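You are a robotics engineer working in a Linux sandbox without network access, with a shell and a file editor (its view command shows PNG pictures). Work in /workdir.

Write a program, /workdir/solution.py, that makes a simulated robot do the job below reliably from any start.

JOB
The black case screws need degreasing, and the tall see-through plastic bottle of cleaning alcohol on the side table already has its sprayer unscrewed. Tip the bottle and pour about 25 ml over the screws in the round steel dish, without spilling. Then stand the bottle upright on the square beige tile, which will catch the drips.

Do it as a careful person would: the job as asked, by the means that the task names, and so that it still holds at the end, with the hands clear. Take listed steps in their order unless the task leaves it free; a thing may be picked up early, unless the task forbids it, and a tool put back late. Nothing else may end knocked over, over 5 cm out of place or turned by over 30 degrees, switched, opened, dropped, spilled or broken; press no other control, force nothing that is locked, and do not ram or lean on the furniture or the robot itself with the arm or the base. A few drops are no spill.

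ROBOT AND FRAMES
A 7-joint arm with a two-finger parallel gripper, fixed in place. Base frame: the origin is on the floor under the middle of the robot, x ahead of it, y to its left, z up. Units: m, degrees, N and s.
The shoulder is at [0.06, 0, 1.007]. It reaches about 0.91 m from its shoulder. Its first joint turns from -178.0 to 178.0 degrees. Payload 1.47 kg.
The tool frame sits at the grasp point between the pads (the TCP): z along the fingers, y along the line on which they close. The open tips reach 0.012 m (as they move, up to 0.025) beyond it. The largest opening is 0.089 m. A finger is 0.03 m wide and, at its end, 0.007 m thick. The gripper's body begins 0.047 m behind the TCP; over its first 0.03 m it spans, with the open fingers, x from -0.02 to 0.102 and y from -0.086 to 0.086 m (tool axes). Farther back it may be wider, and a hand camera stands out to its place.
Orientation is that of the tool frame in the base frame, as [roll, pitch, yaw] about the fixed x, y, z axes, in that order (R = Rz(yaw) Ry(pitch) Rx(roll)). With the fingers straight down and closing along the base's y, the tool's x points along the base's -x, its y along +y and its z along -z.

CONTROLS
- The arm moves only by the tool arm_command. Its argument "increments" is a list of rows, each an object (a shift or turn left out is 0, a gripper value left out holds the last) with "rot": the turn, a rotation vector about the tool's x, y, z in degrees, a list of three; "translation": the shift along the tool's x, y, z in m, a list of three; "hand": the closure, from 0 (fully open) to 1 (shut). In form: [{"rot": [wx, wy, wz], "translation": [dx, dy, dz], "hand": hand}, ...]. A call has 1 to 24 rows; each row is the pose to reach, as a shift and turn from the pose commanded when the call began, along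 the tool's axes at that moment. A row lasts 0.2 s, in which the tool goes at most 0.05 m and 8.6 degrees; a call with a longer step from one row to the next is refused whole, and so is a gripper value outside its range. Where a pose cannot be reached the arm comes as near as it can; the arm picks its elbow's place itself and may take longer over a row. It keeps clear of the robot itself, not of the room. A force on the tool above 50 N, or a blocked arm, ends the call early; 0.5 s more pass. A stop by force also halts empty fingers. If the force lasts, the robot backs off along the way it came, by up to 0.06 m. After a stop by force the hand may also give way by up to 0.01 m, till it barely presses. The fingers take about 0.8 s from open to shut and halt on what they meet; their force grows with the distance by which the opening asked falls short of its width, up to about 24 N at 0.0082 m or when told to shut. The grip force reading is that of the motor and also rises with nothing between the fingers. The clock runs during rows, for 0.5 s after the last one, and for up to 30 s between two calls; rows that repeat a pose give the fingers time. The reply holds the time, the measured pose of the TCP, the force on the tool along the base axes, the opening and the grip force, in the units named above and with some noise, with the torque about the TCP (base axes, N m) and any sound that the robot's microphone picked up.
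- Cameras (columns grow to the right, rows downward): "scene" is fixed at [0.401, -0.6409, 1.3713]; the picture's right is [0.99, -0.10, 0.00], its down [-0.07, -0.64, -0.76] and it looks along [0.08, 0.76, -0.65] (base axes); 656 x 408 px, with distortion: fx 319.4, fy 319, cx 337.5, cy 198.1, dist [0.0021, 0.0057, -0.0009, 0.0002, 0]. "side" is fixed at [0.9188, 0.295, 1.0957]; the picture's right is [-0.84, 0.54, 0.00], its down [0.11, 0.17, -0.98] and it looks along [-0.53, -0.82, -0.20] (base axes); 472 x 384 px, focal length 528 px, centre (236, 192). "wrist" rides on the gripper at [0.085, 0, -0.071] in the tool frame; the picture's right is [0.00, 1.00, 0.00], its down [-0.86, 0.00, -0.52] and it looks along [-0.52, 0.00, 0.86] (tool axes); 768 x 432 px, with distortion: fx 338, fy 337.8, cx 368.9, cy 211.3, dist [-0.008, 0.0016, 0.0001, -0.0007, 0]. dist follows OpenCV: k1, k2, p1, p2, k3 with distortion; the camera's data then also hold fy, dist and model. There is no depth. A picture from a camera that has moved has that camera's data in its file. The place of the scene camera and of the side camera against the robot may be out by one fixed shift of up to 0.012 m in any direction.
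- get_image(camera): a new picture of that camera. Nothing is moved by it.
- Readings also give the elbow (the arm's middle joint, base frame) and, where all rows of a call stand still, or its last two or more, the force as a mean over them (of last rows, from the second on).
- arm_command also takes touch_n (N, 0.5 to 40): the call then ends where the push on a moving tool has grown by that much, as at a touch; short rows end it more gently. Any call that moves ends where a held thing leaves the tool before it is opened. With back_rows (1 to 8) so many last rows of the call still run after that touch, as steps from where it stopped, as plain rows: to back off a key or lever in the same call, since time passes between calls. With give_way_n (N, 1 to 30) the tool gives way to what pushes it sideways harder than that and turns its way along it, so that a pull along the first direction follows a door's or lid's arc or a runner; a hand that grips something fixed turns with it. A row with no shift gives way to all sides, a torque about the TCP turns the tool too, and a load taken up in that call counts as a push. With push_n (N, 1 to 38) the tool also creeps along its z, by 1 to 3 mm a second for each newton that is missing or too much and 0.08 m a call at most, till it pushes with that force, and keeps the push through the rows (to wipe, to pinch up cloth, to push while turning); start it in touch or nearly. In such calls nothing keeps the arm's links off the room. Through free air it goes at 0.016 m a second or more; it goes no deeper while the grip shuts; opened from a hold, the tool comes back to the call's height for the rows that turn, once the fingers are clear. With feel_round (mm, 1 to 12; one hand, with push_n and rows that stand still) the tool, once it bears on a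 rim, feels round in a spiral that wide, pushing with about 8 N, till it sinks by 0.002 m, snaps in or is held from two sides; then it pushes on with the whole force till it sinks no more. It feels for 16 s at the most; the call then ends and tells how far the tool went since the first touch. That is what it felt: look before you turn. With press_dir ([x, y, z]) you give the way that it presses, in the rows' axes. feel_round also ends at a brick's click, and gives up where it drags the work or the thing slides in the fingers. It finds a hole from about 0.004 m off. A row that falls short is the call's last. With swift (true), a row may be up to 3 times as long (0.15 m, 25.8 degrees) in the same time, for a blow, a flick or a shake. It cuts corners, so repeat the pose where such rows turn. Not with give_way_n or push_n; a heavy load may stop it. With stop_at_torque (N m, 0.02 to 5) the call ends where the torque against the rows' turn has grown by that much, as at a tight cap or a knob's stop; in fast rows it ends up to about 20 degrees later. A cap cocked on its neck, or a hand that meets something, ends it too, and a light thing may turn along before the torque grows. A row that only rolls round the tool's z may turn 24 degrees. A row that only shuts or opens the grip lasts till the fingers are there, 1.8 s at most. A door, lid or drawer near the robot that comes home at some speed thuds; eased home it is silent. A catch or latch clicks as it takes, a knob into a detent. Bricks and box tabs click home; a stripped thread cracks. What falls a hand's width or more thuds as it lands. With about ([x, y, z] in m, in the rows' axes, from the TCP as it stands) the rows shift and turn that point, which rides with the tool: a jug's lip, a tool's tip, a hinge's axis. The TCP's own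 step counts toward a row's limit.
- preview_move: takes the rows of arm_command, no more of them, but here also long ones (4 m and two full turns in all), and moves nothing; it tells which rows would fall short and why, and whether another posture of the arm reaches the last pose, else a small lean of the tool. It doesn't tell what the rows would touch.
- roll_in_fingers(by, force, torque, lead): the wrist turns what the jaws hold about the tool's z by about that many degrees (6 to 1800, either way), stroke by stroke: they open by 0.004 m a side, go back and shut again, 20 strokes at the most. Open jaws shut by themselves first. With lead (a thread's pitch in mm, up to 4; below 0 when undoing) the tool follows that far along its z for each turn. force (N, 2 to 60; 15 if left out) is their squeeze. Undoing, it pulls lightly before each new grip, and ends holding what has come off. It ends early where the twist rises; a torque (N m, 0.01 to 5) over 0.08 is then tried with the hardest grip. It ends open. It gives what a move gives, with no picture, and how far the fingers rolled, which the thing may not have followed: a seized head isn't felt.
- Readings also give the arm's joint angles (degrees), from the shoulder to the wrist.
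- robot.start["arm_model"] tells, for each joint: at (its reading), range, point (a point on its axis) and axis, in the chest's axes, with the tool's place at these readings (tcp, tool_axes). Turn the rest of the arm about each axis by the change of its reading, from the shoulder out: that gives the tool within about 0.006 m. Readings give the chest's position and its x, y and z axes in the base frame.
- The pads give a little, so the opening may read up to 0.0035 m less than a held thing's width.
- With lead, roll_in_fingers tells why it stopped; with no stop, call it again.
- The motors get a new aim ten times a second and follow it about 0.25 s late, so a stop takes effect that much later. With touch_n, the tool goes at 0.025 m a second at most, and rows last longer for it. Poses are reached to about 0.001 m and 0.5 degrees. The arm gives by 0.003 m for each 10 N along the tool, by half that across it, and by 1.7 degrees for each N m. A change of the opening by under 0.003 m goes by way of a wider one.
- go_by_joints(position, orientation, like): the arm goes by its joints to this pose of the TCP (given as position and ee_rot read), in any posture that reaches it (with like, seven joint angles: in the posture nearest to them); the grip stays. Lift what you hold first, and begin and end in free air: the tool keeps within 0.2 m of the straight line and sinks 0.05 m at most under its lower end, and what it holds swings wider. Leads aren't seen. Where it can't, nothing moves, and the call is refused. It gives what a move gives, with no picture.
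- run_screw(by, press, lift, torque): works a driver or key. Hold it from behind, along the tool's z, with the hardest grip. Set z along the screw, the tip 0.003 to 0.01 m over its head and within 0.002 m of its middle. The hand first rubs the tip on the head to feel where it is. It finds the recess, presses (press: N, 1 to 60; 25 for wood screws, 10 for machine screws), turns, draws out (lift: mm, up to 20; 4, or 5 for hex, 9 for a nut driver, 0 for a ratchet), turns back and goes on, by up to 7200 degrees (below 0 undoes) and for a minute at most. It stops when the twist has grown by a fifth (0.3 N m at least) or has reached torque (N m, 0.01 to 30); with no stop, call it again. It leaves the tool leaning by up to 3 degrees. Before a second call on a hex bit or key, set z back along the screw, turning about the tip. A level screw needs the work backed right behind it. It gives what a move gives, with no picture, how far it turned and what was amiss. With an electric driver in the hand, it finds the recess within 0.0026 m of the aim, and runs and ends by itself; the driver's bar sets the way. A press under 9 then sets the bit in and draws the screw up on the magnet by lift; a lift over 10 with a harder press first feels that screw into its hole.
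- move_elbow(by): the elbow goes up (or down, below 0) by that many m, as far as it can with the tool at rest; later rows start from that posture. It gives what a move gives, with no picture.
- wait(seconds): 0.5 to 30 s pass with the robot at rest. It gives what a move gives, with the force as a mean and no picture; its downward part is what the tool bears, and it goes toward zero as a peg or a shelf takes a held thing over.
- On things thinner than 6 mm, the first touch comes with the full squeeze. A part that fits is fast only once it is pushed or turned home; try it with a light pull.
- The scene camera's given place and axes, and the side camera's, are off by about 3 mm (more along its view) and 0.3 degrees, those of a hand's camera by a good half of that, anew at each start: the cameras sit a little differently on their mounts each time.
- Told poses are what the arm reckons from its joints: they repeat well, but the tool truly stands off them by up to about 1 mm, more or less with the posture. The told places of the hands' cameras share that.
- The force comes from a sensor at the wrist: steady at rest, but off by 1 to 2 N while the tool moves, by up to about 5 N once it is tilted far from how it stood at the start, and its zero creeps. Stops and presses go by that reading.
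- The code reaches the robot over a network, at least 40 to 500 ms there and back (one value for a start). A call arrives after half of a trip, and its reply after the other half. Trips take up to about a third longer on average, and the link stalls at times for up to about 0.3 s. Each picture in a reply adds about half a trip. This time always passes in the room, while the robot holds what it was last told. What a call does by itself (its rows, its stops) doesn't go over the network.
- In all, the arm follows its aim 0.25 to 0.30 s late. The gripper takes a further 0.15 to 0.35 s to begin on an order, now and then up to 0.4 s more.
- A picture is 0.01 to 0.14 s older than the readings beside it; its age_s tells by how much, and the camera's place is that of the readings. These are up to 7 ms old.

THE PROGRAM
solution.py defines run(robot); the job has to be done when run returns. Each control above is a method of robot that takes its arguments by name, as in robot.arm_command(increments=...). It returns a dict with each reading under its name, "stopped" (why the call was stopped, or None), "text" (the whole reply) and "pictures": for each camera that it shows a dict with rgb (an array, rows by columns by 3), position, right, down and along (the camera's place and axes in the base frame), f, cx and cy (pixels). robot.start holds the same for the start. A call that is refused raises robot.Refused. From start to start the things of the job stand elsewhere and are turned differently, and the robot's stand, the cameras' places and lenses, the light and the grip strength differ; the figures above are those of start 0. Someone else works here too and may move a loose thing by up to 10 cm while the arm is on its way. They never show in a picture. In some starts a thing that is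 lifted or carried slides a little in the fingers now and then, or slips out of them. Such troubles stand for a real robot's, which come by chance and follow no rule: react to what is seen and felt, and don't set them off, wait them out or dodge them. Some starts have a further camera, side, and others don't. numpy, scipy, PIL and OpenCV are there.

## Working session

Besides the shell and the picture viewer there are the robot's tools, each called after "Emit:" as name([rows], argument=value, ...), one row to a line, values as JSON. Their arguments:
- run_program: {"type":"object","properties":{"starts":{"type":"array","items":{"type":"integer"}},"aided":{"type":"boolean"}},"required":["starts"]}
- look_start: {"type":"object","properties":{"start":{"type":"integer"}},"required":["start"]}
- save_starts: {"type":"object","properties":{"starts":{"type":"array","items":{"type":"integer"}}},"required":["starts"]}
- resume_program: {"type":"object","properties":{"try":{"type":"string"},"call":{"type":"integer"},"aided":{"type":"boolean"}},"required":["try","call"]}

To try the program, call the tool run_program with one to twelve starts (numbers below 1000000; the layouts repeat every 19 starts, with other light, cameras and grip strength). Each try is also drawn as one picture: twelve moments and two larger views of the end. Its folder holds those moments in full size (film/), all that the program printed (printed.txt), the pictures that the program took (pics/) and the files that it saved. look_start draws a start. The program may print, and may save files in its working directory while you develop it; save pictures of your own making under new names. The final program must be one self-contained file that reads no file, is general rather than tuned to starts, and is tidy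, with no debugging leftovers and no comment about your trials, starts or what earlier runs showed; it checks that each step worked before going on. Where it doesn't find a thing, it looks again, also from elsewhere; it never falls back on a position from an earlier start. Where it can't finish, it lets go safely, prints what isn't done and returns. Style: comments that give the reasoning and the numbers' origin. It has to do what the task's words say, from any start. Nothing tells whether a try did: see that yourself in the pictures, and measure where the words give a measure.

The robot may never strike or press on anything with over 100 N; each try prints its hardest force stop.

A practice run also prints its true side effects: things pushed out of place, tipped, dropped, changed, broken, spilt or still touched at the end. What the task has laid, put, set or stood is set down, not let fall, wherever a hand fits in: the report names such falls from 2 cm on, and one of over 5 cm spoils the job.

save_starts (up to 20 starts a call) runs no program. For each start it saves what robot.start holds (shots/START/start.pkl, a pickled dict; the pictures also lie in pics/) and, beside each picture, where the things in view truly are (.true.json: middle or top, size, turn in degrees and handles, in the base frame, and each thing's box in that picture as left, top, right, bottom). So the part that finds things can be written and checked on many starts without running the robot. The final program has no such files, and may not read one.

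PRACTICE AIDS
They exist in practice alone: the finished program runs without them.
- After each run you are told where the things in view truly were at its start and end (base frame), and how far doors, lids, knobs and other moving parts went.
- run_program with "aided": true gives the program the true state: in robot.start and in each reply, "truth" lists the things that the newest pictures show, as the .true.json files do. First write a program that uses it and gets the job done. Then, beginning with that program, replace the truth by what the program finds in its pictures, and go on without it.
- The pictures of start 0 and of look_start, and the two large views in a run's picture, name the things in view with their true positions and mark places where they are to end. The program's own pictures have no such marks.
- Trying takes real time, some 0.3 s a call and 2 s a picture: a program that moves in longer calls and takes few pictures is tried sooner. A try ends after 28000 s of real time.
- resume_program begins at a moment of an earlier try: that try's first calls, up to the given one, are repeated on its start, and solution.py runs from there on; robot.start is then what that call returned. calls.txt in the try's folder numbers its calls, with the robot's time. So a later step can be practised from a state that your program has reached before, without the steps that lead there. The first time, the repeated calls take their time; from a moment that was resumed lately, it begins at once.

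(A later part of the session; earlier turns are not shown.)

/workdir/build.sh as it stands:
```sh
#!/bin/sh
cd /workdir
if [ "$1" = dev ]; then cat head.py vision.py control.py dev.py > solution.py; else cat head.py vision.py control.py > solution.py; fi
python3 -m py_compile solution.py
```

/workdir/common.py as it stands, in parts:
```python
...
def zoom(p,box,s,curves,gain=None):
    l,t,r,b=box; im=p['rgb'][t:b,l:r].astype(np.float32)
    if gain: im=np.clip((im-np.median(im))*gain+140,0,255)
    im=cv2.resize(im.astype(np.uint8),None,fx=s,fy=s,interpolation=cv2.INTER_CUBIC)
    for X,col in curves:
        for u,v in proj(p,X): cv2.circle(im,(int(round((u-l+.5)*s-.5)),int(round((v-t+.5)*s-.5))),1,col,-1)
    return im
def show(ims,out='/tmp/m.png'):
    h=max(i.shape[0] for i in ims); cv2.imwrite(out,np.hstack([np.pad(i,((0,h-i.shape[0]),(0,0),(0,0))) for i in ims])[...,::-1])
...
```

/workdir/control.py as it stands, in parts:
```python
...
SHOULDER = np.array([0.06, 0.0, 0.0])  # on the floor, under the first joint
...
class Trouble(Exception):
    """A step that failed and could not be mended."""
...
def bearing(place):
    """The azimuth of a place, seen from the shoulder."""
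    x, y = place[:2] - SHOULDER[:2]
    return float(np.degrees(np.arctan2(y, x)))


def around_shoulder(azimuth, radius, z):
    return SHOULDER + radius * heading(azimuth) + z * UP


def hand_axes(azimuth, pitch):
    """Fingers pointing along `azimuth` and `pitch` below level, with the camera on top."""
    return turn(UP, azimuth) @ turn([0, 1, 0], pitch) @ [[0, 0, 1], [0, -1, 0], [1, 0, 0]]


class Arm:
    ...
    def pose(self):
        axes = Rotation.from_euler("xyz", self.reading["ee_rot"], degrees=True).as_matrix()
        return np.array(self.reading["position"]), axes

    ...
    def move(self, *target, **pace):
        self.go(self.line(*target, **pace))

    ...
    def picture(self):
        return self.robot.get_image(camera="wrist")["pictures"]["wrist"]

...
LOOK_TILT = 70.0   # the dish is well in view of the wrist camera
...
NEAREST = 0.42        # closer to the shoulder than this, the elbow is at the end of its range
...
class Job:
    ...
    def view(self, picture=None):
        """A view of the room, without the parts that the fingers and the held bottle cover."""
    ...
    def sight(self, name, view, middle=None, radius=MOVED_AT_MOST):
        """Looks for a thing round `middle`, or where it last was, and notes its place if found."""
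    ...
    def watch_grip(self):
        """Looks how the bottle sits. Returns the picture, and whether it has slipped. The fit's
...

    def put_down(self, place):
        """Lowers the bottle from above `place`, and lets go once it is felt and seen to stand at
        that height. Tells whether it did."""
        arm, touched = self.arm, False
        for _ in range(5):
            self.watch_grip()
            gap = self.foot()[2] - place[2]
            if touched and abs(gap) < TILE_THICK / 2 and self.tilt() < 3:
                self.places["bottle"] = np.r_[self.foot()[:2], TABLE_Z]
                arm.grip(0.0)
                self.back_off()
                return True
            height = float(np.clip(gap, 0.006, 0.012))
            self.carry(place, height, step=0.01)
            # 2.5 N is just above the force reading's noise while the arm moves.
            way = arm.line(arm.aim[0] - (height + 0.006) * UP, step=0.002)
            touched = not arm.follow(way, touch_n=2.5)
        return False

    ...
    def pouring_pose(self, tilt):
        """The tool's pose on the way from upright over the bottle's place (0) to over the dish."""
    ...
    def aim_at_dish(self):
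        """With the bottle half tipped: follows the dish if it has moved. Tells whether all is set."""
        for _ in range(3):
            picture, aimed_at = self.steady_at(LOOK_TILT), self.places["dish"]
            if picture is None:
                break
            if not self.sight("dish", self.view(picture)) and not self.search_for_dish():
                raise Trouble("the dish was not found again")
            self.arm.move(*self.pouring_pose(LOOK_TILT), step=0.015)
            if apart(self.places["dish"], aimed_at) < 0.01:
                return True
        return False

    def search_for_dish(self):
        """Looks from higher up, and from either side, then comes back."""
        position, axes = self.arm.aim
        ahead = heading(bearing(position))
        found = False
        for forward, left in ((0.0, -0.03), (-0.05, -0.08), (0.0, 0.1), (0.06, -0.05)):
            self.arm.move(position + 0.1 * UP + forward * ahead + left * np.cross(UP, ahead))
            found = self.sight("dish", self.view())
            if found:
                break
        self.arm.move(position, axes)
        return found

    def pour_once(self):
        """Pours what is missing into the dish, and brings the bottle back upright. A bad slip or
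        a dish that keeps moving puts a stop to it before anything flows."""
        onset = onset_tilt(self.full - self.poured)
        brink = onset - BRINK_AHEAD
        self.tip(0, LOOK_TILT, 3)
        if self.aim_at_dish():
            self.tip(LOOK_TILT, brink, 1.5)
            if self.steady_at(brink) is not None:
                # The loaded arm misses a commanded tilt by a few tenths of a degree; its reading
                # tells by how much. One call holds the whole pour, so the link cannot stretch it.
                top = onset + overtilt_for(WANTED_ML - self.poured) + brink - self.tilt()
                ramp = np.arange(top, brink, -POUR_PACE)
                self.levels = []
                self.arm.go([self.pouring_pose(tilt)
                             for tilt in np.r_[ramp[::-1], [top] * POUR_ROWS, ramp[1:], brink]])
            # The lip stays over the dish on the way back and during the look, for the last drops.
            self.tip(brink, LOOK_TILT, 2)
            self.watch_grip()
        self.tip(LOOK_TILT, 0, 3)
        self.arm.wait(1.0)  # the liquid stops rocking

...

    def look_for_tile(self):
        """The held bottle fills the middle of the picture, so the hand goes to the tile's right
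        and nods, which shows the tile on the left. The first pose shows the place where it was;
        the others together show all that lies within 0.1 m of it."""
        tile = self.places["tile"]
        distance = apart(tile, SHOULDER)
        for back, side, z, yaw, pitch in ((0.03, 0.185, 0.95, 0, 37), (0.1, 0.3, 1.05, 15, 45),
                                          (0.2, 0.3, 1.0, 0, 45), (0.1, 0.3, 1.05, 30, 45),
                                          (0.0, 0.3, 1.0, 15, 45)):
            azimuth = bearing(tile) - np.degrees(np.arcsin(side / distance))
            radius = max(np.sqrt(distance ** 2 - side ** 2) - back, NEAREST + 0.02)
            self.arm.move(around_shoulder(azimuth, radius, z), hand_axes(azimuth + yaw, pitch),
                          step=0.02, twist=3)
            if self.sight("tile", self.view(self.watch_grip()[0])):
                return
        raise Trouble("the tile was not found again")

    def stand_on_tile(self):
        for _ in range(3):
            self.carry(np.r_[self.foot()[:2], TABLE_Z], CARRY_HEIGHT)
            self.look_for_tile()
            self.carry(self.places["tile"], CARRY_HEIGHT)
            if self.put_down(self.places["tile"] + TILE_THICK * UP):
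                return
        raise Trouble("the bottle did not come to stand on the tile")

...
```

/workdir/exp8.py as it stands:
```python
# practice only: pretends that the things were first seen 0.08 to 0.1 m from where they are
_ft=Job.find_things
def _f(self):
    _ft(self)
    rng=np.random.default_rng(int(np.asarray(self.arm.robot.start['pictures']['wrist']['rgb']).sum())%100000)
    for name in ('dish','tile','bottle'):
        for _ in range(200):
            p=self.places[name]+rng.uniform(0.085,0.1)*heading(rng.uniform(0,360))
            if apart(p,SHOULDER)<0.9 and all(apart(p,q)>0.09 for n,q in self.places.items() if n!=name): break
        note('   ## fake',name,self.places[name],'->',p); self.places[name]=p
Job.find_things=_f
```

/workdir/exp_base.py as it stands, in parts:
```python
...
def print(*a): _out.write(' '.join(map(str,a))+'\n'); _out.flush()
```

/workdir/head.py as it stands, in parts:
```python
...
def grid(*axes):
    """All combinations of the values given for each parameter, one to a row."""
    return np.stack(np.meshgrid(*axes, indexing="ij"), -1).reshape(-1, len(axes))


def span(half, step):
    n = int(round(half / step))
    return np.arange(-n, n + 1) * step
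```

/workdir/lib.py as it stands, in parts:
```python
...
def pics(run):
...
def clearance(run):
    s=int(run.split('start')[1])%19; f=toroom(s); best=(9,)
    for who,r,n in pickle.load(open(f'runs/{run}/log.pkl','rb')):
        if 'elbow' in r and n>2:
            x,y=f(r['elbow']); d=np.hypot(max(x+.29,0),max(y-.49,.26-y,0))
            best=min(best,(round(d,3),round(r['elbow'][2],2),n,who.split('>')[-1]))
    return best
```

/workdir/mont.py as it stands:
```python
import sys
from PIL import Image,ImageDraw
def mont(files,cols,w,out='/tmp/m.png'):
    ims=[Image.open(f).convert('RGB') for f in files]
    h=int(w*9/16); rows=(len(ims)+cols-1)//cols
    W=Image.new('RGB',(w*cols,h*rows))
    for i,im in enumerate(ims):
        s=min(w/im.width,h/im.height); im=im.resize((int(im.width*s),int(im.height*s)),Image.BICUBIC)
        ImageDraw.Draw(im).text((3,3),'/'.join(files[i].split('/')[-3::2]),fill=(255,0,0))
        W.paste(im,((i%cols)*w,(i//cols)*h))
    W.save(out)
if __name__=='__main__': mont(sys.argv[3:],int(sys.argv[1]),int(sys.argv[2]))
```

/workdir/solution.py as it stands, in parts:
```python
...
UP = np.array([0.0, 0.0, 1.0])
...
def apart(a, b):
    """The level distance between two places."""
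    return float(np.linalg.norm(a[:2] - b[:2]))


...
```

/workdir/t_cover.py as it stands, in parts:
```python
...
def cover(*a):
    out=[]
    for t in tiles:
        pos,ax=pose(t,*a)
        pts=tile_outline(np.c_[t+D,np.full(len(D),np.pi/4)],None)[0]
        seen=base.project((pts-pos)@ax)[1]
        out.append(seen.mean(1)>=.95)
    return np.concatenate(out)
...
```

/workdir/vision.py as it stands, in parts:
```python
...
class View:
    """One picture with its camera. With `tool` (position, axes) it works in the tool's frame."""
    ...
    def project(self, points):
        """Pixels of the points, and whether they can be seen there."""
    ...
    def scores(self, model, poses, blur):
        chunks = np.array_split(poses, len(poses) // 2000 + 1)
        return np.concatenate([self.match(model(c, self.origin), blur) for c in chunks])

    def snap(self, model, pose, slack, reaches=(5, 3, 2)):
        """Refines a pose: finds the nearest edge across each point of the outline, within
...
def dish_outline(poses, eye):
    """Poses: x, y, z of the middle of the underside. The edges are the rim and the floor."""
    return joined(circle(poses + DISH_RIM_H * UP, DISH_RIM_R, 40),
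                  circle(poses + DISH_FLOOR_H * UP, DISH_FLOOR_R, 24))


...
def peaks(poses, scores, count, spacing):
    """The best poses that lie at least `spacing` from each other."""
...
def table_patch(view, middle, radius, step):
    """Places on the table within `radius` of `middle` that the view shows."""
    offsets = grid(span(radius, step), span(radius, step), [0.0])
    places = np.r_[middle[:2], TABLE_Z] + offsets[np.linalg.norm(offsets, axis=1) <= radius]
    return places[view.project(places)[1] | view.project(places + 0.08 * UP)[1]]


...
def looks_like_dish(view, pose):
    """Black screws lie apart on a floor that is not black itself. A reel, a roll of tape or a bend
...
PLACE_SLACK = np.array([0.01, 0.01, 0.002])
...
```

```bash
cd /workdir && cat > t_cover6.py <<'E'
from t_cover import *
tiles+= [np.array([.27,-.75,.78]),np.array([.394,-.317,.78]),np.array([.43,-.39,.78])]
c=False
for a in ((.03,-.34,1.05,45,-30),(.03,-.34,1.0,45,-15),(.03,-.18,1.0,45,-30)):
    c=c|cover(*a); print(a,c.reshape(8,-1).mean(1).round(2).tolist())
E
python3 t_cover6.py; python3 - <<'E'
s=open('/workdir/control.py').read()
def rep(a,b):
    global s
    assert s.count(a)==1,(s.count(a),a)
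    s=s.replace(a,b)
a=s.index("    def look_for_tile(self):"); b=s.index("    def stand_on_tile(self):")
s=s[:a]+s[b:]
rep("""            self.look_for_tile()
""","""            if not self.look_past_bottle("tile", -0.185, 0.95, 0, 37):
                self.search_holding("tile")
""")
rep("""    def put_down(self, place):
""",'''    def look_past_bottle(self, name, left, z, yaw, pitch):
        """The held bottle fills the middle of the picture. So the hand goes to the `left` of the
        thing's last place and nods, which shows that place beside the bottle."""
        place = self.places[name]
        distance = apart(place, SHOULDER)
        azimuth = bearing(place) + np.degrees(np.arcsin(min(left / distance, 1)))
        radius = max(distance * np.cos(np.radians(azimuth - bearing(place))) - 0.03, NEAREST + 0.02)
        self.arm.move(around_shoulder(azimuth, radius, z), hand_axes(azimuth + yaw, pitch),
                      step=0.02, twist=3)
        return self.sight(name, self.view(self.watch_grip()[0]))

    def search_holding(self, name):
        """These three looks together show all that lies within 0.1 m of the thing's last place.
        They are taken from the left, as tall furniture stands on the right."""
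        looks = (0.34, 1.05, -30, 45), (0.34, 1.0, -15, 45), (0.18, 1.0, -30, 45)
        if not any(self.look_past_bottle(name, *look) for look in looks):
            raise Trouble(f"the {name} was not found again")

    def put_down(self, place):
''')
rep("""            if not self.sight("dish", self.view(picture)) and not self.search_for_dish():
                raise Trouble("the dish was not found again")
            self.arm.move(*self.pouring_pose(LOOK_TILT), step=0.015)
""","""            if not self.sight("dish", self.view(picture)):
                self.search_for_dish()
            self.arm.move(*self.pouring_pose(LOOK_TILT), step=0.015)
""")
a=s.index("    def search_for_dish(self):"); b=s.index("    def pour_once(self):")
s=s[:a]+'''    def search_for_dish(self):
        """Looks from higher up, and if need be from farther off. Ends raised, and tipped as it was."""
        position, axes = self.arm.aim
        self.arm.move(position + 0.1 * UP, axes)
        if not self.sight("dish", self.view()):
            self.search_holding("dish")
            self.arm.move(position + 0.1 * UP, axes, step=0.02, twist=3)

'''+s[b:]
open('/workdir/control.py','w').write(s)
E
./build.sh dev && cat exp8.py >> solution.py
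```

```text
(0.03, -0.34, 1.05, 45, -30) [0.88, 0.87, 0.81, 0.81, 0.82, 0.82, 0.66, 0.9]
(0.03, -0.34, 1.0, 45, -15) [0.99, 0.95, 1.0, 1.0, 1.0, 1.0, 0.66, 0.99]
(0.03, -0.18, 1.0, 45, -30) [1.0, 1.0, 1.0, 1.0, 1.0, 1.0, 0.9, 1.0]
```

Emit:
run_program(starts=[41,44,45,46,49,50,51,53], aided=true)

```text
start 41: the program ran to its end; ended at 116 s after 56 calls; force stops 0; side effects: none; picture: runs/025_start41/film.png
truly, at the start (base frame, m): spray bottle middle [0.537, -0.495, 0.865], turned 135.0 degrees; screw dish middle [0.435, -0.366, 0.793], turned 126.0 degrees; ceramic tile middle [0.544, -0.304, 0.784], turned 135.0 degrees; sprayer collar middle [0.408, 0.247, 0.793], turned 155.0 degrees; spray head middle [0.434, 0.35, 0.797], slid to -0.0 (shut 0.0, open 0.005); pocket torch middle [0.588, 0.331, 0.793], turned 135.0 degrees
truly, at the end (base frame, m): spray bottle middle [0.544, -0.307, 0.873], turned 147.0 degrees; screw dish middle [0.435, -0.366, 0.793], turned 126.0 degrees; ceramic tile middle [0.544, -0.304, 0.784], turned 135.0 degrees; back cover screw middle [0.427, -0.354, 0.79], turned 126.0 degrees; back cover screw middle [0.446, -0.357, 0.79], turned 126.0 degrees; back cover screw middle [0.443, -0.377, 0.79], turned 126.0 degrees; black plug middle [0.374, -0.517, 0.801], turned -45.0 degrees; black mains lead middle [0.29, -0.487, 0.787]; travel adaptor middle [0.409, -0.552, 0.807], turned -45.0 degrees; appliance connector middle [0.293, -0.555, 0.785], turned 135.0 degrees; wire reel middle [0.448, -0.609, 0.806], turned 145.0 degrees; power strip switch middle [0.618, -0.594, 0.826], turned to -12.0 degrees (shut -12.0, open 12.0); television plug middle [0.573, -0.633, 0.838], turned 131.0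 degrees
truly, parts that move: spray head slides from 0 (shut) to 5 (open) mm: -0 at the start, -0 to -0 on the way, -0 at the end; power strip switch turns from -12 (shut) to 12 (open) degrees: -12 at the start, -12 to -12 on the way, -12 at the end; pliers handle turns from 0 (shut) to 14 (open) degrees: -0 at the start, -0 to -0 on the way, -0 at the end
Poured 26.4 ml of the 25 ml asked for; the bottle stands on the tile.

start 44: the program ran to its end; ended at 93 s after 51 calls; force stops 0; side effects: none; picture: runs/025_start44/film.png
truly, at the start (base frame, m): spray bottle middle [0.573, -0.46, 0.865], turned 135.0 degrees; screw dish middle [0.474, -0.402, 0.793], turned -71.0 degrees; ceramic tile middle [0.58, -0.269, 0.784], turned 135.0 degrees; back cover screw middle [0.47, -0.389, 0.79], turned -71.0 degrees; back cover screw middle [0.461, -0.407, 0.79], turned -71.0 degrees; black mains lead middle [0.326, -0.451, 0.787]; back cover screw middle [0.488, -0.398, 0.79], turned -71.0 degrees; black plug middle [0.409, -0.481, 0.801], turned -45.0 degrees; back cover screw middle [0.479, -0.416, 0.79], turned -71.0 degrees; travel adaptor middle [0.444, -0.516, 0.807], turned -45.0 degrees; appliance connector middle [0.329, -0.52, 0.785], turned 135.0 degrees; wire reel middle [0.483, -0.574, 0.806], turned 145.0 degrees
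truly, at the end (base frame, m): spray bottle middle [0.579, -0.27, 0.873], turned 149.0 degrees; screw dish middle [0.474, -0.402, 0.793], turned -71.0 degrees; ceramic tile middle [0.58, -0.269, 0.784], turned 135.0 degrees; back cover screw middle [0.47, -0.389, 0.79], turned -71.0 degrees; back cover screw middle [0.488, -0.398, 0.79], turned -71.0 degrees; back cover screw middle [0.479, -0.416, 0.79], turned -71.0 degrees; black plug middle [0.409, -0.481, 0.801], turned -45.0 degrees; black mains lead middle [0.326, -0.451, 0.787]; travel adaptor middle [0.444, -0.516, 0.807], turned -45.0 degrees; appliance connector middle [0.329, -0.52, 0.785], turned 135.0 degrees; wire reel middle [0.483, -0.574, 0.806], turned 145.0 degrees; power strip switch middle [0.653, -0.559, 0.826], turned to -12.0 degrees (shut -12.0, open 12.0); television plug middle [0.608, -0.598, 0.838], turned 131.0 degrees
truly, parts that move: power strip switch turns from -12 (shut) to 12 (open) degrees: -12 at the start, -12 to -12 on the way, -12 at the end; pliers handle turns from 0 (shut) to 14 (open) degrees: -0 at the start, -0 to -0 on the way, -0 at the end
Poured 27.7 ml of the 25 ml asked for; the bottle stands on the tile.

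start 45: the program ran to its end; ended at 101 s after 51 calls; force stops 0; side effects: none; picture: runs/025_start45/film.png
truly, at the start (base frame, m): spray bottle middle [0.502, -0.46, 0.865], turned 135.0 degrees; screw dish middle [0.43, -0.392, 0.793], turned 46.0 degrees; ceramic tile middle [0.509, -0.269, 0.784], turned 135.0 degrees
truly, at the end (base frame, m): spray bottle middle [0.51, -0.272, 0.873], turned 150.0 degrees; screw dish middle [0.43, -0.392, 0.793], turned 46.0 degrees; ceramic tile middle [0.509, -0.269, 0.784], turned 135.0 degrees; back cover screw middle [0.44, -0.382, 0.79], turned 46.0 degrees; back cover screw middle [0.42, -0.402, 0.79], turned 46.0 degrees; back cover screw middle [0.44, -0.402, 0.79], turned 46.0 degrees; black plug middle [0.339, -0.481, 0.801], turned -45.0 degrees; black mains lead middle [0.255, -0.451, 0.787]; travel adaptor middle [0.374, -0.516, 0.807], turned -45.0 degrees; wire reel middle [0.412, -0.574, 0.806], turned 145.0 degrees; power strip switch middle [0.583, -0.559, 0.826], turned to -12.0 degrees (shut -12.0, open 12.0); television plug middle [0.538, -0.598, 0.838], turned 131.0 degrees; thermocouple probe middle [0.751, -0.386, 0.799], turned 148.0 degrees; power strip middle [0.508, -0.624, 0.801], turned 131.0 degrees
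truly, parts that move: power strip switch turns from -12 (shut) to 12 (open) degrees: -12 at the start, -12 to -12 on the way, -12 at the end; pliers handle turns from 0 (shut) to 14 (open) degrees: -0 at the start, -0 to -0 on the way, -0 at the end
Poured 24.4 ml of the 25 ml asked for; the bottle stands on the tile.

start 46: the program ran to its end; ended at 86 s after 50 calls; force stops 0; side effects: none; picture: runs/025_start46/film.png
truly, at the start (base frame, m): spray bottle middle [0.643, -0.53, 0.865], turned 135.0 degrees; screw dish middle [0.575, -0.466, 0.793], turned 45.0 degrees; ceramic tile middle [0.651, -0.339, 0.784], turned 135.0 degrees; sprayer collar middle [0.514, 0.211, 0.793], turned 155.0 degrees; spray head middle [0.54, 0.314, 0.797], slid to -0.0 (shut 0.0, open 0.005)
truly, at the end (base frame, m): spray bottle middle [0.652, -0.34, 0.873], turned 149.0 degrees; screw dish middle [0.575, -0.466, 0.793], turned 45.0 degrees; ceramic tile middle [0.651, -0.339, 0.784], turned 135.0 degrees; back cover screw middle [0.565, -0.456, 0.79], turned 45.0 degrees; back cover screw middle [0.585, -0.456, 0.79], turned 45.0 degrees; back cover screw middle [0.565, -0.476, 0.79], turned 45.0 degrees; back cover screw middle [0.585, -0.476, 0.79], turned 45.0 degrees; black plug middle [0.48, -0.552, 0.801], turned -45.0 degrees; black mains lead middle [0.396, -0.522, 0.787]; travel adaptor middle [0.515, -0.587, 0.807], turned -45.0 degrees; appliance connector middle [0.399, -0.59, 0.785], turned 135.0 degrees; wire reel middle [0.554, -0.644, 0.806], turned 145.0 degrees; power strip switch middle [0.724, -0.63, 0.826], turned to -12.0 degrees (shut -12.0, open 12.0); television plug middle [0.679, -0.669, 0.838], turned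 131.0 degrees
truly, parts that move: spray head slides from 0 (shut) to 5 (open) mm: -0 at the start, -0 to -0 on the way, -0 at the end; power strip switch turns from -12 (shut) to 12 (open) degrees: -12 at the start, -12 to -12 on the way, -12 at the end; pliers handle turns from 0 (shut) to 14 (open) degrees: -0 at the start, -0 to -0 on the way, -0 at the end
Poured 25.7 ml of the 25 ml asked for; the bottle stands on the tile.

start 49: the program ran to its end; ended at 95 s after 47 calls; force stops 0; side effects: none; picture: runs/025_start49/film.png
truly, at the start (base frame, m): spray bottle middle [0.608, -0.495, 0.865], turned 135.0 degrees; screw dish middle [0.494, -0.416, 0.793], turned -72.0 degrees; ceramic tile middle [0.615, -0.304, 0.784], turned 135.0 degrees; black mains lead middle [0.361, -0.487, 0.787]; appliance connector middle [0.364, -0.555, 0.785], turned 135.0 degrees; black plug middle [0.445, -0.517, 0.801], turned -45.0 degrees; back cover screw middle [0.48, -0.42, 0.79], turned -72.0 degrees; back cover screw middle [0.489, -0.402, 0.79], turned -72.0 degrees; travel adaptor middle [0.48, -0.552, 0.807], turned -45.0 degrees; back cover screw middle [0.498, -0.429, 0.79], turned -72.0 degrees; back cover screw middle [0.507, -0.411, 0.79], turned -72.0 degrees; wire reel middle [0.518, -0.609, 0.806], turned 145.0 degrees
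truly, at the end (base frame, m): spray bottle middle [0.617, -0.303, 0.873], turned 151.0 degrees; screw dish middle [0.494, -0.416, 0.793], turned -72.0 degrees; ceramic tile middle [0.615, -0.304, 0.784], turned 135.0 degrees; back cover screw middle [0.48, -0.42, 0.79], turned -72.0 degrees; back cover screw middle [0.498, -0.429, 0.79], turned -72.0 degrees; black plug middle [0.445, -0.517, 0.801], turned -45.0 degrees; black mains lead middle [0.361, -0.487, 0.787]; travel adaptor middle [0.48, -0.552, 0.807], turned -45.0 degrees; appliance connector middle [0.364, -0.555, 0.785], turned 135.0 degrees; wire reel middle [0.518, -0.609, 0.806], turned 145.0 degrees; power strip switch middle [0.689, -0.594, 0.826], turned to -12.0 degrees (shut -12.0, open 12.0); television plug middle [0.644, -0.633, 0.838], turned 131.0 degrees
truly, parts that move: power strip switch turns from -12 (shut) to 12 (open) degrees: -12 at the start, -12 to -12 on the way, -12 at the end; pliers handle turns from 0 (shut) to 14 (open) degrees: -0 at the start, -0 to -0 on the way, -0 at the end
Poured 25.9 ml of the 25 ml asked for; the bottle stands on the tile.

start 50: the program ran to its end; ended at 92 s after 52 calls; force stops 0; side effects: none; picture: runs/025_start50/film.png
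truly, at the start (base frame, m): spray bottle middle [0.643, -0.46, 0.865], turned 135.0 degrees; screw dish middle [0.541, -0.329, 0.793], turned -137.0 degrees; ceramic tile middle [0.651, -0.269, 0.784], turned 135.0 degrees; black mains lead middle [0.396, -0.451, 0.787]; back cover screw middle [0.531, -0.319, 0.79], turned -137.0 degrees; back cover screw middle [0.531, -0.338, 0.79], turned -137.0 degrees; black plug middle [0.48, -0.481, 0.801], turned -45.0 degrees; back cover screw middle [0.551, -0.319, 0.79], turned -137.0 degrees; back cover screw middle [0.55, -0.339, 0.79], turned -137.0 degrees; appliance connector middle [0.399, -0.52, 0.785], turned 135.0 degrees; travel adaptor middle [0.515, -0.516, 0.807], turned -45.0 degrees
truly, at the end (base frame, m): spray bottle middle [0.652, -0.271, 0.873], turned 155.0 degrees; screw dish middle [0.541, -0.329, 0.793], turned -137.0 degrees; ceramic tile middle [0.651, -0.269, 0.784], turned 135.0 degrees; back cover screw middle [0.551, -0.319, 0.79], turned -137.0 degrees; back cover screw middle [0.55, -0.339, 0.79], turned -137.0 degrees; black plug middle [0.48, -0.481, 0.801], turned -45.0 degrees; black mains lead middle [0.396, -0.451, 0.787]; travel adaptor middle [0.515, -0.516, 0.807], turned -45.0 degrees; wire reel middle [0.554, -0.574, 0.806], turned 145.0 degrees; power strip switch middle [0.724, -0.559, 0.826], turned to -12.0 degrees (shut -12.0, open 12.0); television plug middle [0.679, -0.598, 0.838], turned 131.0 degrees
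truly, parts that move: power strip switch turns from -12 (shut) to 12 (open) degrees: -12 at the start, -12 to -12 on the way, -12 at the end; pliers handle turns from 0 (shut) to 14 (open) degrees: -0 at the start, -0 to -0 on the way, -0 at the end
Poured 24.0 ml of the 25 ml asked for; the bottle stands on the tile.

start 51: the program ran to its end; ended at 236 s after 123 calls; force stops 0; side effects: none; picture: runs/025_start51/film.png
truly, at the start (base frame, m): spray bottle middle [0.537, -0.424, 0.865], turned 135.0 degrees; screw dish middle [0.394, -0.317, 0.793], turned -109.0 degrees; ceramic tile middle [0.544, -0.233, 0.784], turned 135.0 degrees; back cover screw middle [0.381, -0.313, 0.79], turned -109.0 degrees; back cover screw middle [0.399, -0.304, 0.79], turned -109.0 degrees; back cover screw middle [0.389, -0.331, 0.79], turned -109.0 degrees; back cover screw middle [0.407, -0.322, 0.79], turned -109.0 degrees; black plug middle [0.374, -0.446, 0.801], turned -45.0 degrees; black mains lead middle [0.29, -0.416, 0.787]; travel adaptor middle [0.409, -0.481, 0.807], turned -45.0 degrees; appliance connector middle [0.293, -0.484, 0.785], turned 135.0 degrees; wire reel middle [0.448, -0.538, 0.806], turned 145.0 degrees
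truly, at the end (base frame, m): spray bottle middle [0.541, -0.234, 0.873], turned 154.0 degrees; screw dish middle [0.394, -0.317, 0.793], turned -109.0 degrees; ceramic tile middle [0.544, -0.233, 0.784], turned 135.0 degrees; black plug middle [0.374, -0.446, 0.801], turned -45.0 degrees; black mains lead middle [0.29, -0.416, 0.787]; travel adaptor middle [0.409, -0.481, 0.807], turned -45.0 degrees; appliance connector middle [0.293, -0.484, 0.785], turned 135.0 degrees; wire reel middle [0.448, -0.538, 0.806], turned 145.0 degrees; power strip switch middle [0.618, -0.523, 0.826], turned to -12.0 degrees (shut -12.0, open 12.0); television plug middle [0.573, -0.563, 0.838], turned 131.0 degrees; power strip middle [0.543, -0.589, 0.801], turned 131.0 degrees
truly, parts that move: power strip switch turns from -12 (shut) to 12 (open) degrees: -12 at the start, -12 to -12 on the way, -12 at the end; pliers handle turns from 0 (shut) to 14 (open) degrees: -0 at the start, -0 to -0 on the way, -0 at the end; spray head slides from 0 (shut) to 5 (open) mm: -0 at the start, -0 to -0 on the way, -0 at the end; torch button slides from 0 (shut) to 2 (open) mm: -0 at the start, -0 to -0 on the way, -0 at the end
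Poured 28.1 ml of the 25 ml asked for; the bottle stands on the tile.

start 53: the program ran to its end; ended at 322 s after 169 calls; force stops 0; side effects: none; picture: runs/025_start53/film.png
truly, at the start (base frame, m): spray bottle middle [0.537, -0.424, 0.865], turned 135.0 degrees; screw dish middle [0.368, -0.322, 0.793], turned 55.0 degrees; ceramic tile middle [0.544, -0.233, 0.784], turned 135.0 degrees; back cover screw middle [0.376, -0.311, 0.79], turned 55.0 degrees; back cover screw middle [0.356, -0.314, 0.79], turned 55.0 degrees; back cover screw middle [0.379, -0.33, 0.79], turned 55.0 degrees; back cover screw middle [0.36, -0.334, 0.79], turned 55.0 degrees
truly, at the end (base frame, m): spray bottle middle [0.544, -0.233, 0.873], turned 154.0 degrees; screw dish middle [0.368, -0.322, 0.793], turned 55.0 degrees; ceramic tile middle [0.544, -0.233, 0.784], turned 135.0 degrees; black plug middle [0.374, -0.446, 0.801], turned -45.0 degrees; black mains lead middle [0.29, -0.416, 0.787]; travel adaptor middle [0.409, -0.481, 0.807], turned -45.0 degrees; appliance connector middle [0.293, -0.484, 0.785], turned 135.0 degrees; wire reel middle [0.448, -0.538, 0.806], turned 145.0 degrees; power strip switch middle [0.618, -0.523, 0.826], turned to -12.0 degrees (shut -12.0, open 12.0); television plug middle [0.573, -0.563, 0.838], turned 131.0 degrees; power strip middle [0.543, -0.589, 0.801], turned 131.0 degrees
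truly, parts that move: power strip switch turns from -12 (shut) to 12 (open) degrees: -12 at the start, -12 to -12 on the way, -12 at the end; pliers handle turns from 0 (shut) to 14 (open) degrees: -0 at the start, -0 to -0 on the way, -0 at the end
Poured 23.8 ml of the 25 ml asked for; the bottle stands on the tile.
```

```bash
cd /workdir && python3 brief.py 025 | cut -c1-1500; python3 -c "
from lib import *
import glob
for d in sorted(glob.glob('runs/025*')): print(d, clearance(d.split('/')[-1]))
"
```

```text
025_start41 d.59 d.78 t.85 b.59 b.61 b.62 b.64 L138.7 b.66 h(88,2,14.9°,0.45) GRIP h(87,2,14.8°,0.57) L138.4 L137.2 d.48 d.21 d.64 d.55 T87.57 L111.0 t.24 t.89 b.7 L112.9 t.62 | j3 -2 28 j4 171 j5 -3 134 j6 -82
025_start44 d.58 d.75 t.72 b.54 b.64 b.62 b.6 L139.1 b.66 h(83,2,14.7°,0.53) GRIP h(82,2,14.6°,0.61) L137.7 L136.2 d.35 d.77 d.51 T87.51 L110.2 t.4 t.79 b.65 L109.7 t.58 | j3 9 29 j4 168 j5 -3 126 j6 -80
025_start45 d.66 d.81 t.8 b.6 b.61 b.64 b.61 L138.7 b.68 h(87,2,14.6°,0.50) GRIP h(87,3,14.7°,0.54) L137.8 L135.8 d.14 d.73 d.6 T87.78 L112.3 t.38 t.82 b.72 L114.7 t.84 | j3 3 63 j4 175 j5 -10 86 j6 -90
025_start46 d.57 d.71 t.84 b.57 b.55 b.61 b.62 L138.5 b.59 h(86,4,15.1°,0.59) GRIP h(85,4,14.7°,0.63) L137.7 L137.3 d.61 d.58 T87.71 L111.0 t- t.84 b.66 L113.1 t.53 | j3 -101 13 j4 157 j5 -1 174 j6 -54
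025_start49 d.59 d.68 t.76 b.52 b.64 b.64 b.63 L137.0 b.68 h(85,2,14.8°,0.51) GRIP h(84,4,14.8°,0.57) L139.0 L138.3 d.55 d.52 T87.66 L113.1 t.93 h(77,0,18.2°,0.62) b.67 L111.8 t.62 | j3 16 36 j4 160 j5 -1 63 j6 -70
025_start50 d.61 d.75 t.78 b.52 b.64 b.62 b.63 L138.8 b.63 h(86,2,15.2°,0.55) GRIP h(86,2,14.8°,0.59) L137.9 L137.8 d- d.7 d.53 T87.88 L113.4 t- t.87 b.65 L114.5 t.9 | j3 -92 32 j4 156 j5 -7 83 j6 -71
025_start51 d.61 d.8 t.83 b.55 b.57 b.51 b.62 L139.1 b.57 h(81,3,14.6°,0.48) GRIP h(81,3,14.6°,0.60) L137.3 h(24,5,14.6°,0.64) b.63 b.53 L139.0 b.58 h(83,4,14.5°,0.49) GRIP h(83,4,14.7°,0.58) L138.0 L137.3 d- d- h(80,4,19.8°,0.64) d- h(76,2,23.7°,0.71) d- d.61 h(73,1,24.3°,0.40) h(67,-4,23.8°,0.33) b.59 b.58 L138.8 b.62 h(83,4,14.7°,0.52) GRIP h(83,5,14.9°,0.63) L137.0 h(54,9,14.8°,0.62) b.6 b.6 L138.5 b.63 h(84,4,14.6°,0.48) GRIP h(84,4,14.6°,0.60) L137.7 L136.2 d.49 T87.34 L110.5 t- t.85 b.7 L109.4 t.53 | j3 -12 32 j4 175 j5 -6 134 j6 -88
025_start53 d.32 t.83 d.29 t.86 b.57 d.33 d.32 d.33 d.24 t.88 d- t.86 b.56 d.31 d.34 d.32 d.82 d.82 t.89 b.57 b.64 b.62 b.6 L138.3 b.5 h(80,2,14.2°,0.51) GRIP h(80,2,14.2°,0.54) L137.6 h(44,6,14.4°,0.65) b.62 b.62 L138.7 b.48 h(81,4,15.2°,0.46) GRIP h(81,5,15.0°,0.59) L137.6 L139.0 d.1 d- h(78,4,18.9°,0.62) d.56 h(74,2,21.7°,0.43) d.53 h(74,0,24.8°,0.56) T87.17 h(70,-0,28.1°,0.64) b.61 b.62 L138.8 b.46 h(81,4,15.1°,0.50) GRIP h(81,5,15.2°,0.55) L138.2 h(59,9,15.2°,0.65) b.59 b.63 L139.0 b.46 h(81,4,14.5°,0.52) GRIP h(81,4,14.6°,0.59) L137.9 h(26,17,14.5°,0.60) b.59 b.62 L137.4 b.5 h(81,4,14.8°,0.52) GRIP h(81,4,14.8°,0.64) L137.7 L138.2 h(77,3,18.7°,0.48) d.55 T87.54 L115.5 h(73,2,21.2°,0.56) t.39 h(70,1,23.1°,0.55) t.88 h(63,-1,25.9°,0.67) b.69 L113.6 t.57 | j3 8 59 j4 175 j5 -21 135 j6 -89
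runs/025_start41 (np.float64(0.269), 1.19, 13, 'stand_off')
runs/025_start44 (np.float64(0.234), 1.19, 13, 'stand_off')
runs/025_start45 (np.float64(0.264), 1.2, 48, 'back_off')
runs/025_start46 (np.float64(0.244), 1.15, 13, 'stand_off')
runs/025_start49 (np.float64(0.213), 1.17, 13, 'stand_off')
runs/025_start50 (np.float64(0.204), 1.17, 13, 'stand_off')
runs/025_start51 (np.float64(0.251), 1.22, 23, 'put_down')
runs/025_start53 (np.float64(0.207), 1.24, 163, 'put_down')
```

```bash
cd /workdir && head -62 runs/025_start53/notes.txt | grep -v PIC | cut -c1-140; python3 - <<'E'
from lib import *
from mont import mont
f=[p['file'] for who,p,*_ in pics('025_start53') if 'find_things' in who]
mont(f[:12],4,480)
E
```

```text
1 find_things 6 t 2.1 [0.4803, -0.0003, 1.1304] F [0.2, -0.3, 0.0] w 0.0887 [  82  -29  -61   99  -25   96 -157] 
2 find_things 0 t 7.0 [0.5099, -0.0001, 1.1196] F [0.3, -0.3, 0.6] w 0.0887 [-35 -46  37 152  -5  12  36] 
   ## dish (array([ 1.0323, -0.2354,  0.78  ]), 0.32) 0.8s
   ## tile (array([ 0.5444, -0.2331,  0.7727,  0.7843]), 0.83) 0.5s
4 find_things 0 t 10.5 [0.4554, -0.1421, 1.0999] F [-0.5, -0.2, 0.2] w 0.0887 [-26 -45   7 161  -2   7   8] 
5 find_things>survey 1 t 11.5 [0.4558, -0.141, 1.1004] F [0.2, -0.2, 0.5] w 0.0887 [-26 -45   8 161  -2   7   8] 
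   ## dish (array([0.7336, 0.0639, 0.78  ]), 0.29) 0.6s
   ## tile (array([ 0.5449, -0.2324,  0.7727,  0.7824]), 0.86) 0.5s
   ## bottle (array([ 0.5373, -0.4236,  0.775 ]), 0.57) 1.0s
7 find_things>survey 3 t 15.6 [0.4734, -0.0774, 1.1003] F [0.3, 0.7, 0.7] w 0.0887 [-36 -49  29 158   0  14  26] 
   ## dish (array([0.7326, 0.0617, 0.78  ]), 0.33) 0.7s
9 find_things>survey 5 t 18.7 [0.4386, -0.1813, 1.06] F [0.1, -0.2, -0.1] w 0.0887 [-10 -43 -20 165  -4   0 -12] 
   ## dish (array([ 0.4224, -0.1487,  0.78  ]), 0.32) 0.5s
11 find_things>survey 6 t 21.8 [0.4556, -0.1409, 1.1799] F [0.3, 0.1, 0.5] w 0.0887 [-24 -47   5 149  -3  22   8] 
   ## dish (array([0.7422, 0.0456, 0.78  ]), 0.33) 0.5s
13 find_things 5 t 26.4 [0.4835, -0.1534, 1.1205] F [0.2, -0.5, 0.3] w 0.0887 [-54 -46  36 151  -8  14  38] 
   ## dish (array([ 1.0379, -0.252 ,  0.78  ]), 0.24) 0.8s
   ## tile (array([ 0.5454, -0.2325,  0.7706,  0.783 ]), 0.88) 0.5s
15 find_things 0 t 29.9 [0.4555, -0.1412, 1.0993] F [0.6, -0.3, 0.3] w 0.0887 [-26 -45   7 161  -2   8   8] 
16 find_things>survey 1 t 31.0 [0.456, -0.1404, 1.1009] F [0.0, 0.1, 0.2] w 0.0887 [-26 -45   8 161  -2   8   8] 
   ## dish (None, 0.0) 0.6s
   ## tile (array([ 0.5448, -0.2323,  0.7721,  0.7838]), 0.86) 0.4s
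   ## bottle (array([ 0.537 , -0.4232,  0.7752]), 0.56) 0.7s
18 find_things>survey 3 t 34.7 [0.4726, -0.0771, 1.101] F [0.3, 0.3, 0.3] w 0.0887 [-35 -49  29 158  -1  14  27] 
   ## dish (array([0.7327, 0.0617, 0.78  ]), 0.31) 0.6s
20 find_things>survey 5 t 37.9 [0.4393, -0.1804, 1.0607] F [0.3, 0.1, -0.1] w 0.0887 [ -9 -43 -20 165  -5   0 -11] 
   ## dish (array([ 0.4227, -0.149 ,  0.78  ]), 0.34) 0.6s
22 find_things>survey 6 t 41.0 [0.4554, -0.1399, 1.1803] F [0.3, -0.3, 0.4] w 0.0887 [-24 -48   5 149  -4  21   9] 
   ## dish (array([0.7321, 0.0634, 0.78  ]), 0.32) 0.6s
24 find_things 9 t 49.7 [0.4052, -0.2889, 1.1205] F [0.3, -0.2, 0.1] w 0.0887 [-72 -44  34 151 -13  13  42] 
   ## dish (array([ 0.3676, -0.3208,  0.78  ]), 0.82) 0.7s
26 find_things 0 t 52.8 [0.3803, -0.2712, 1.0996] F [0.3, 0.0, 0.0] w 0.0887 [-47 -45   8 161   0   8   6] 
27 find_things>survey 1 t 53.9 [0.3812, -0.2707, 1.1] F [0.1, -0.5, 0.3] w 0.0887 [-47 -45   8 161   0   8   7] 
   ## dish (array([ 0.3669, -0.32  ,  0.78  ]), 0.82) 0.5s
   ## tile (array([ 0.545 , -0.2311,  0.7757,  0.7827]), 0.89) 0.4s
   ## bottle (array([ 0.5365, -0.4217,  0.7778]), 0.57) 0.7s
   ## fake dish [ 0.3669 -0.32    0.78  ] -> [ 0.4501 -0.2704  0.78  ]
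   ## fake tile [ 0.545  -0.2311  0.78  ] -> [ 0.5846 -0.3093  0.78  ]
   ## fake bottle [ 0.5365 -0.4217  0.78  ] -> [ 0.623  -0.4527  0.78  ]
29 pick_up>close_in>stand_off 8 t 58.5 [0.4757, -0.3344, 1.0006] F [0.1, -0.3, 0.3] w 0.0887 [-54  -1  15 153   0 -37   0] 
   ## bottle (array([ 0.5371, -0.4228,  0.777 ]), 0.64) 0.5s
31 pick_up>close_in>stand_off 5 t 61.5 [0.3951, -0.2975, 1.0005] F [0.0, 0.0, 0.3] w 0.0887 [-53 -17  10 169  -5 -38   6] 
   ## bottle (array([ 0.5382, -0.4237,  0.7756]), 0.62) 0.5s
33 pick_up>close_in>stand_off 5 t 64.3 [0.4412, -0.3385, 0.9306] F [0.0, 0.0, 0.0] w 0.0887 [-53  17  12 157   1 -63  -4] 
   ## bottle (array([ 0.5375, -0.4234,  0.776 ]), 0.6) 0.5s
   ## level 138.3 0.0s
35 pick_up>close_in>stand_off 4 t 67.2 [0.4774, -0.3717, 0.87] F [0.0, -0.1, 0.5] w 0.0887 [-51  39  10 141   0 -76  -7] 
```

View /tmp/m.png

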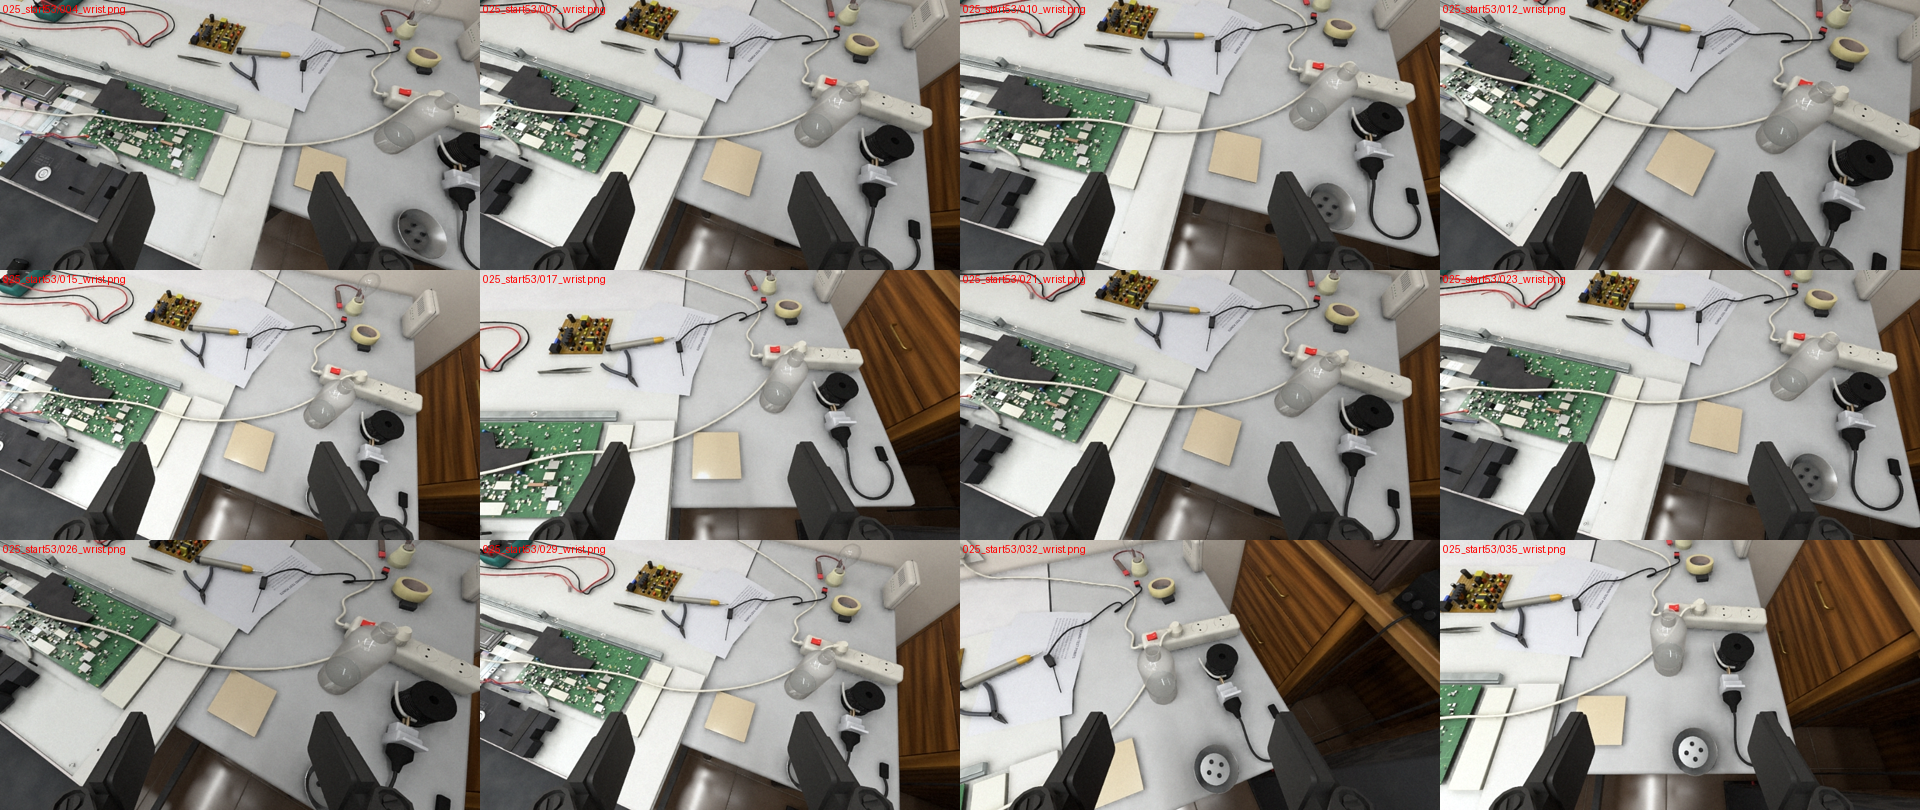

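```bash
cd /workdir && cat t_dish4.py | head -40; cat > t_d6.py <<'E'
from lib import *
ims=[]
for who,p,tool,K,last in pics('025_start53'):
    if p['file'][-13:-10] in('004','010','023'):
        v=View(p); c=np.array([.368,-.322,.78])
        P=c+grid(span(.012,.001),span(.012,.001),[0.]); sc=v.scores(dish_outline,P,2.0); pose,fit=v.snap(dish_outline,P[sc.argmax()],PLACE_SLACK)
        places=table_patch(v,c,.6,.005); S=v.scores(dish_outline,places,2.0); pk=peaks(places,S,40,.012)
        print(p['file'],pose*1000,fit,sc.max(),looks_like_dish(v,pose),'rank',[i for i,q in enumerate(pk) if apart(q,c)<.012])
        u,w=v.project(c[None])[0][0].astype(int); ims.append(zoom(p,(u-60,max(w-60,0),min(u+60,768),min(w+60,432)),4,[(dish_outline(pose[None],None)[0][0],(255,0,0))]))
show(ims)
E
python3 t_d6.py
```

```text
from t_dish import *
def job(run):
    s=int(run.split('start')[1]); out=[]
    D=np.array(truth(s%19)['screw dish']['centre'])
    for i,(who,p,tool,K,last) in enumerate(pics(run)):
        w=who.split('>')
        if not any(x in w for x in('find_things','aim_at_dish','survey','search_for_dish','steady_at')): continue
        if 'screw dish' in K: D=np.array(K['screw dish']['centre'])
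        view=mkview(p,tool,last)
        if w[-2]=='find_things': pose,fit=find_dish(view,view.origin + 0.4 * unit(view.axes[2] * [1, 1, 0]),0.5); tag='F'
        elif 'survey' in w: pose,fit=find_dish(view,D,0.35); tag='S'
        else: pose,fit=find_dish(view,D,0.3 if run[-2:] in('15','18') else 0.13); tag='A' if 'aim_at_dish' in w else 'B'
        out.append(tag+('-' if pose is None else '%.2f/%.0f'%(fit,1e3*apart(pose,D))))
    return run+' '+' '.join(out)
if __name__=='__main__':
    runs=[d.split('/')[-1] for d in sorted(glob.glob('runs/00[678]*'))]
    with Pool(2) as P: print('\n'.join(P.map(job,runs)))
runs/025_start53/pics/004_wrist.png [ 366.5 -322.2  774.2] 0.6609881724402044 0.6127099421480352 True rank [0]
runs/025_start53/pics/010_wrist.png [ 367.3 -319.2  777.7] 0.45604870748678195 0.4743277188656374 True rank [2]
runs/025_start53/pics/023_wrist.png [ 366.6 -322.3  774.6] 0.5431994953653406 0.5235097656122853 True rank [2]
```

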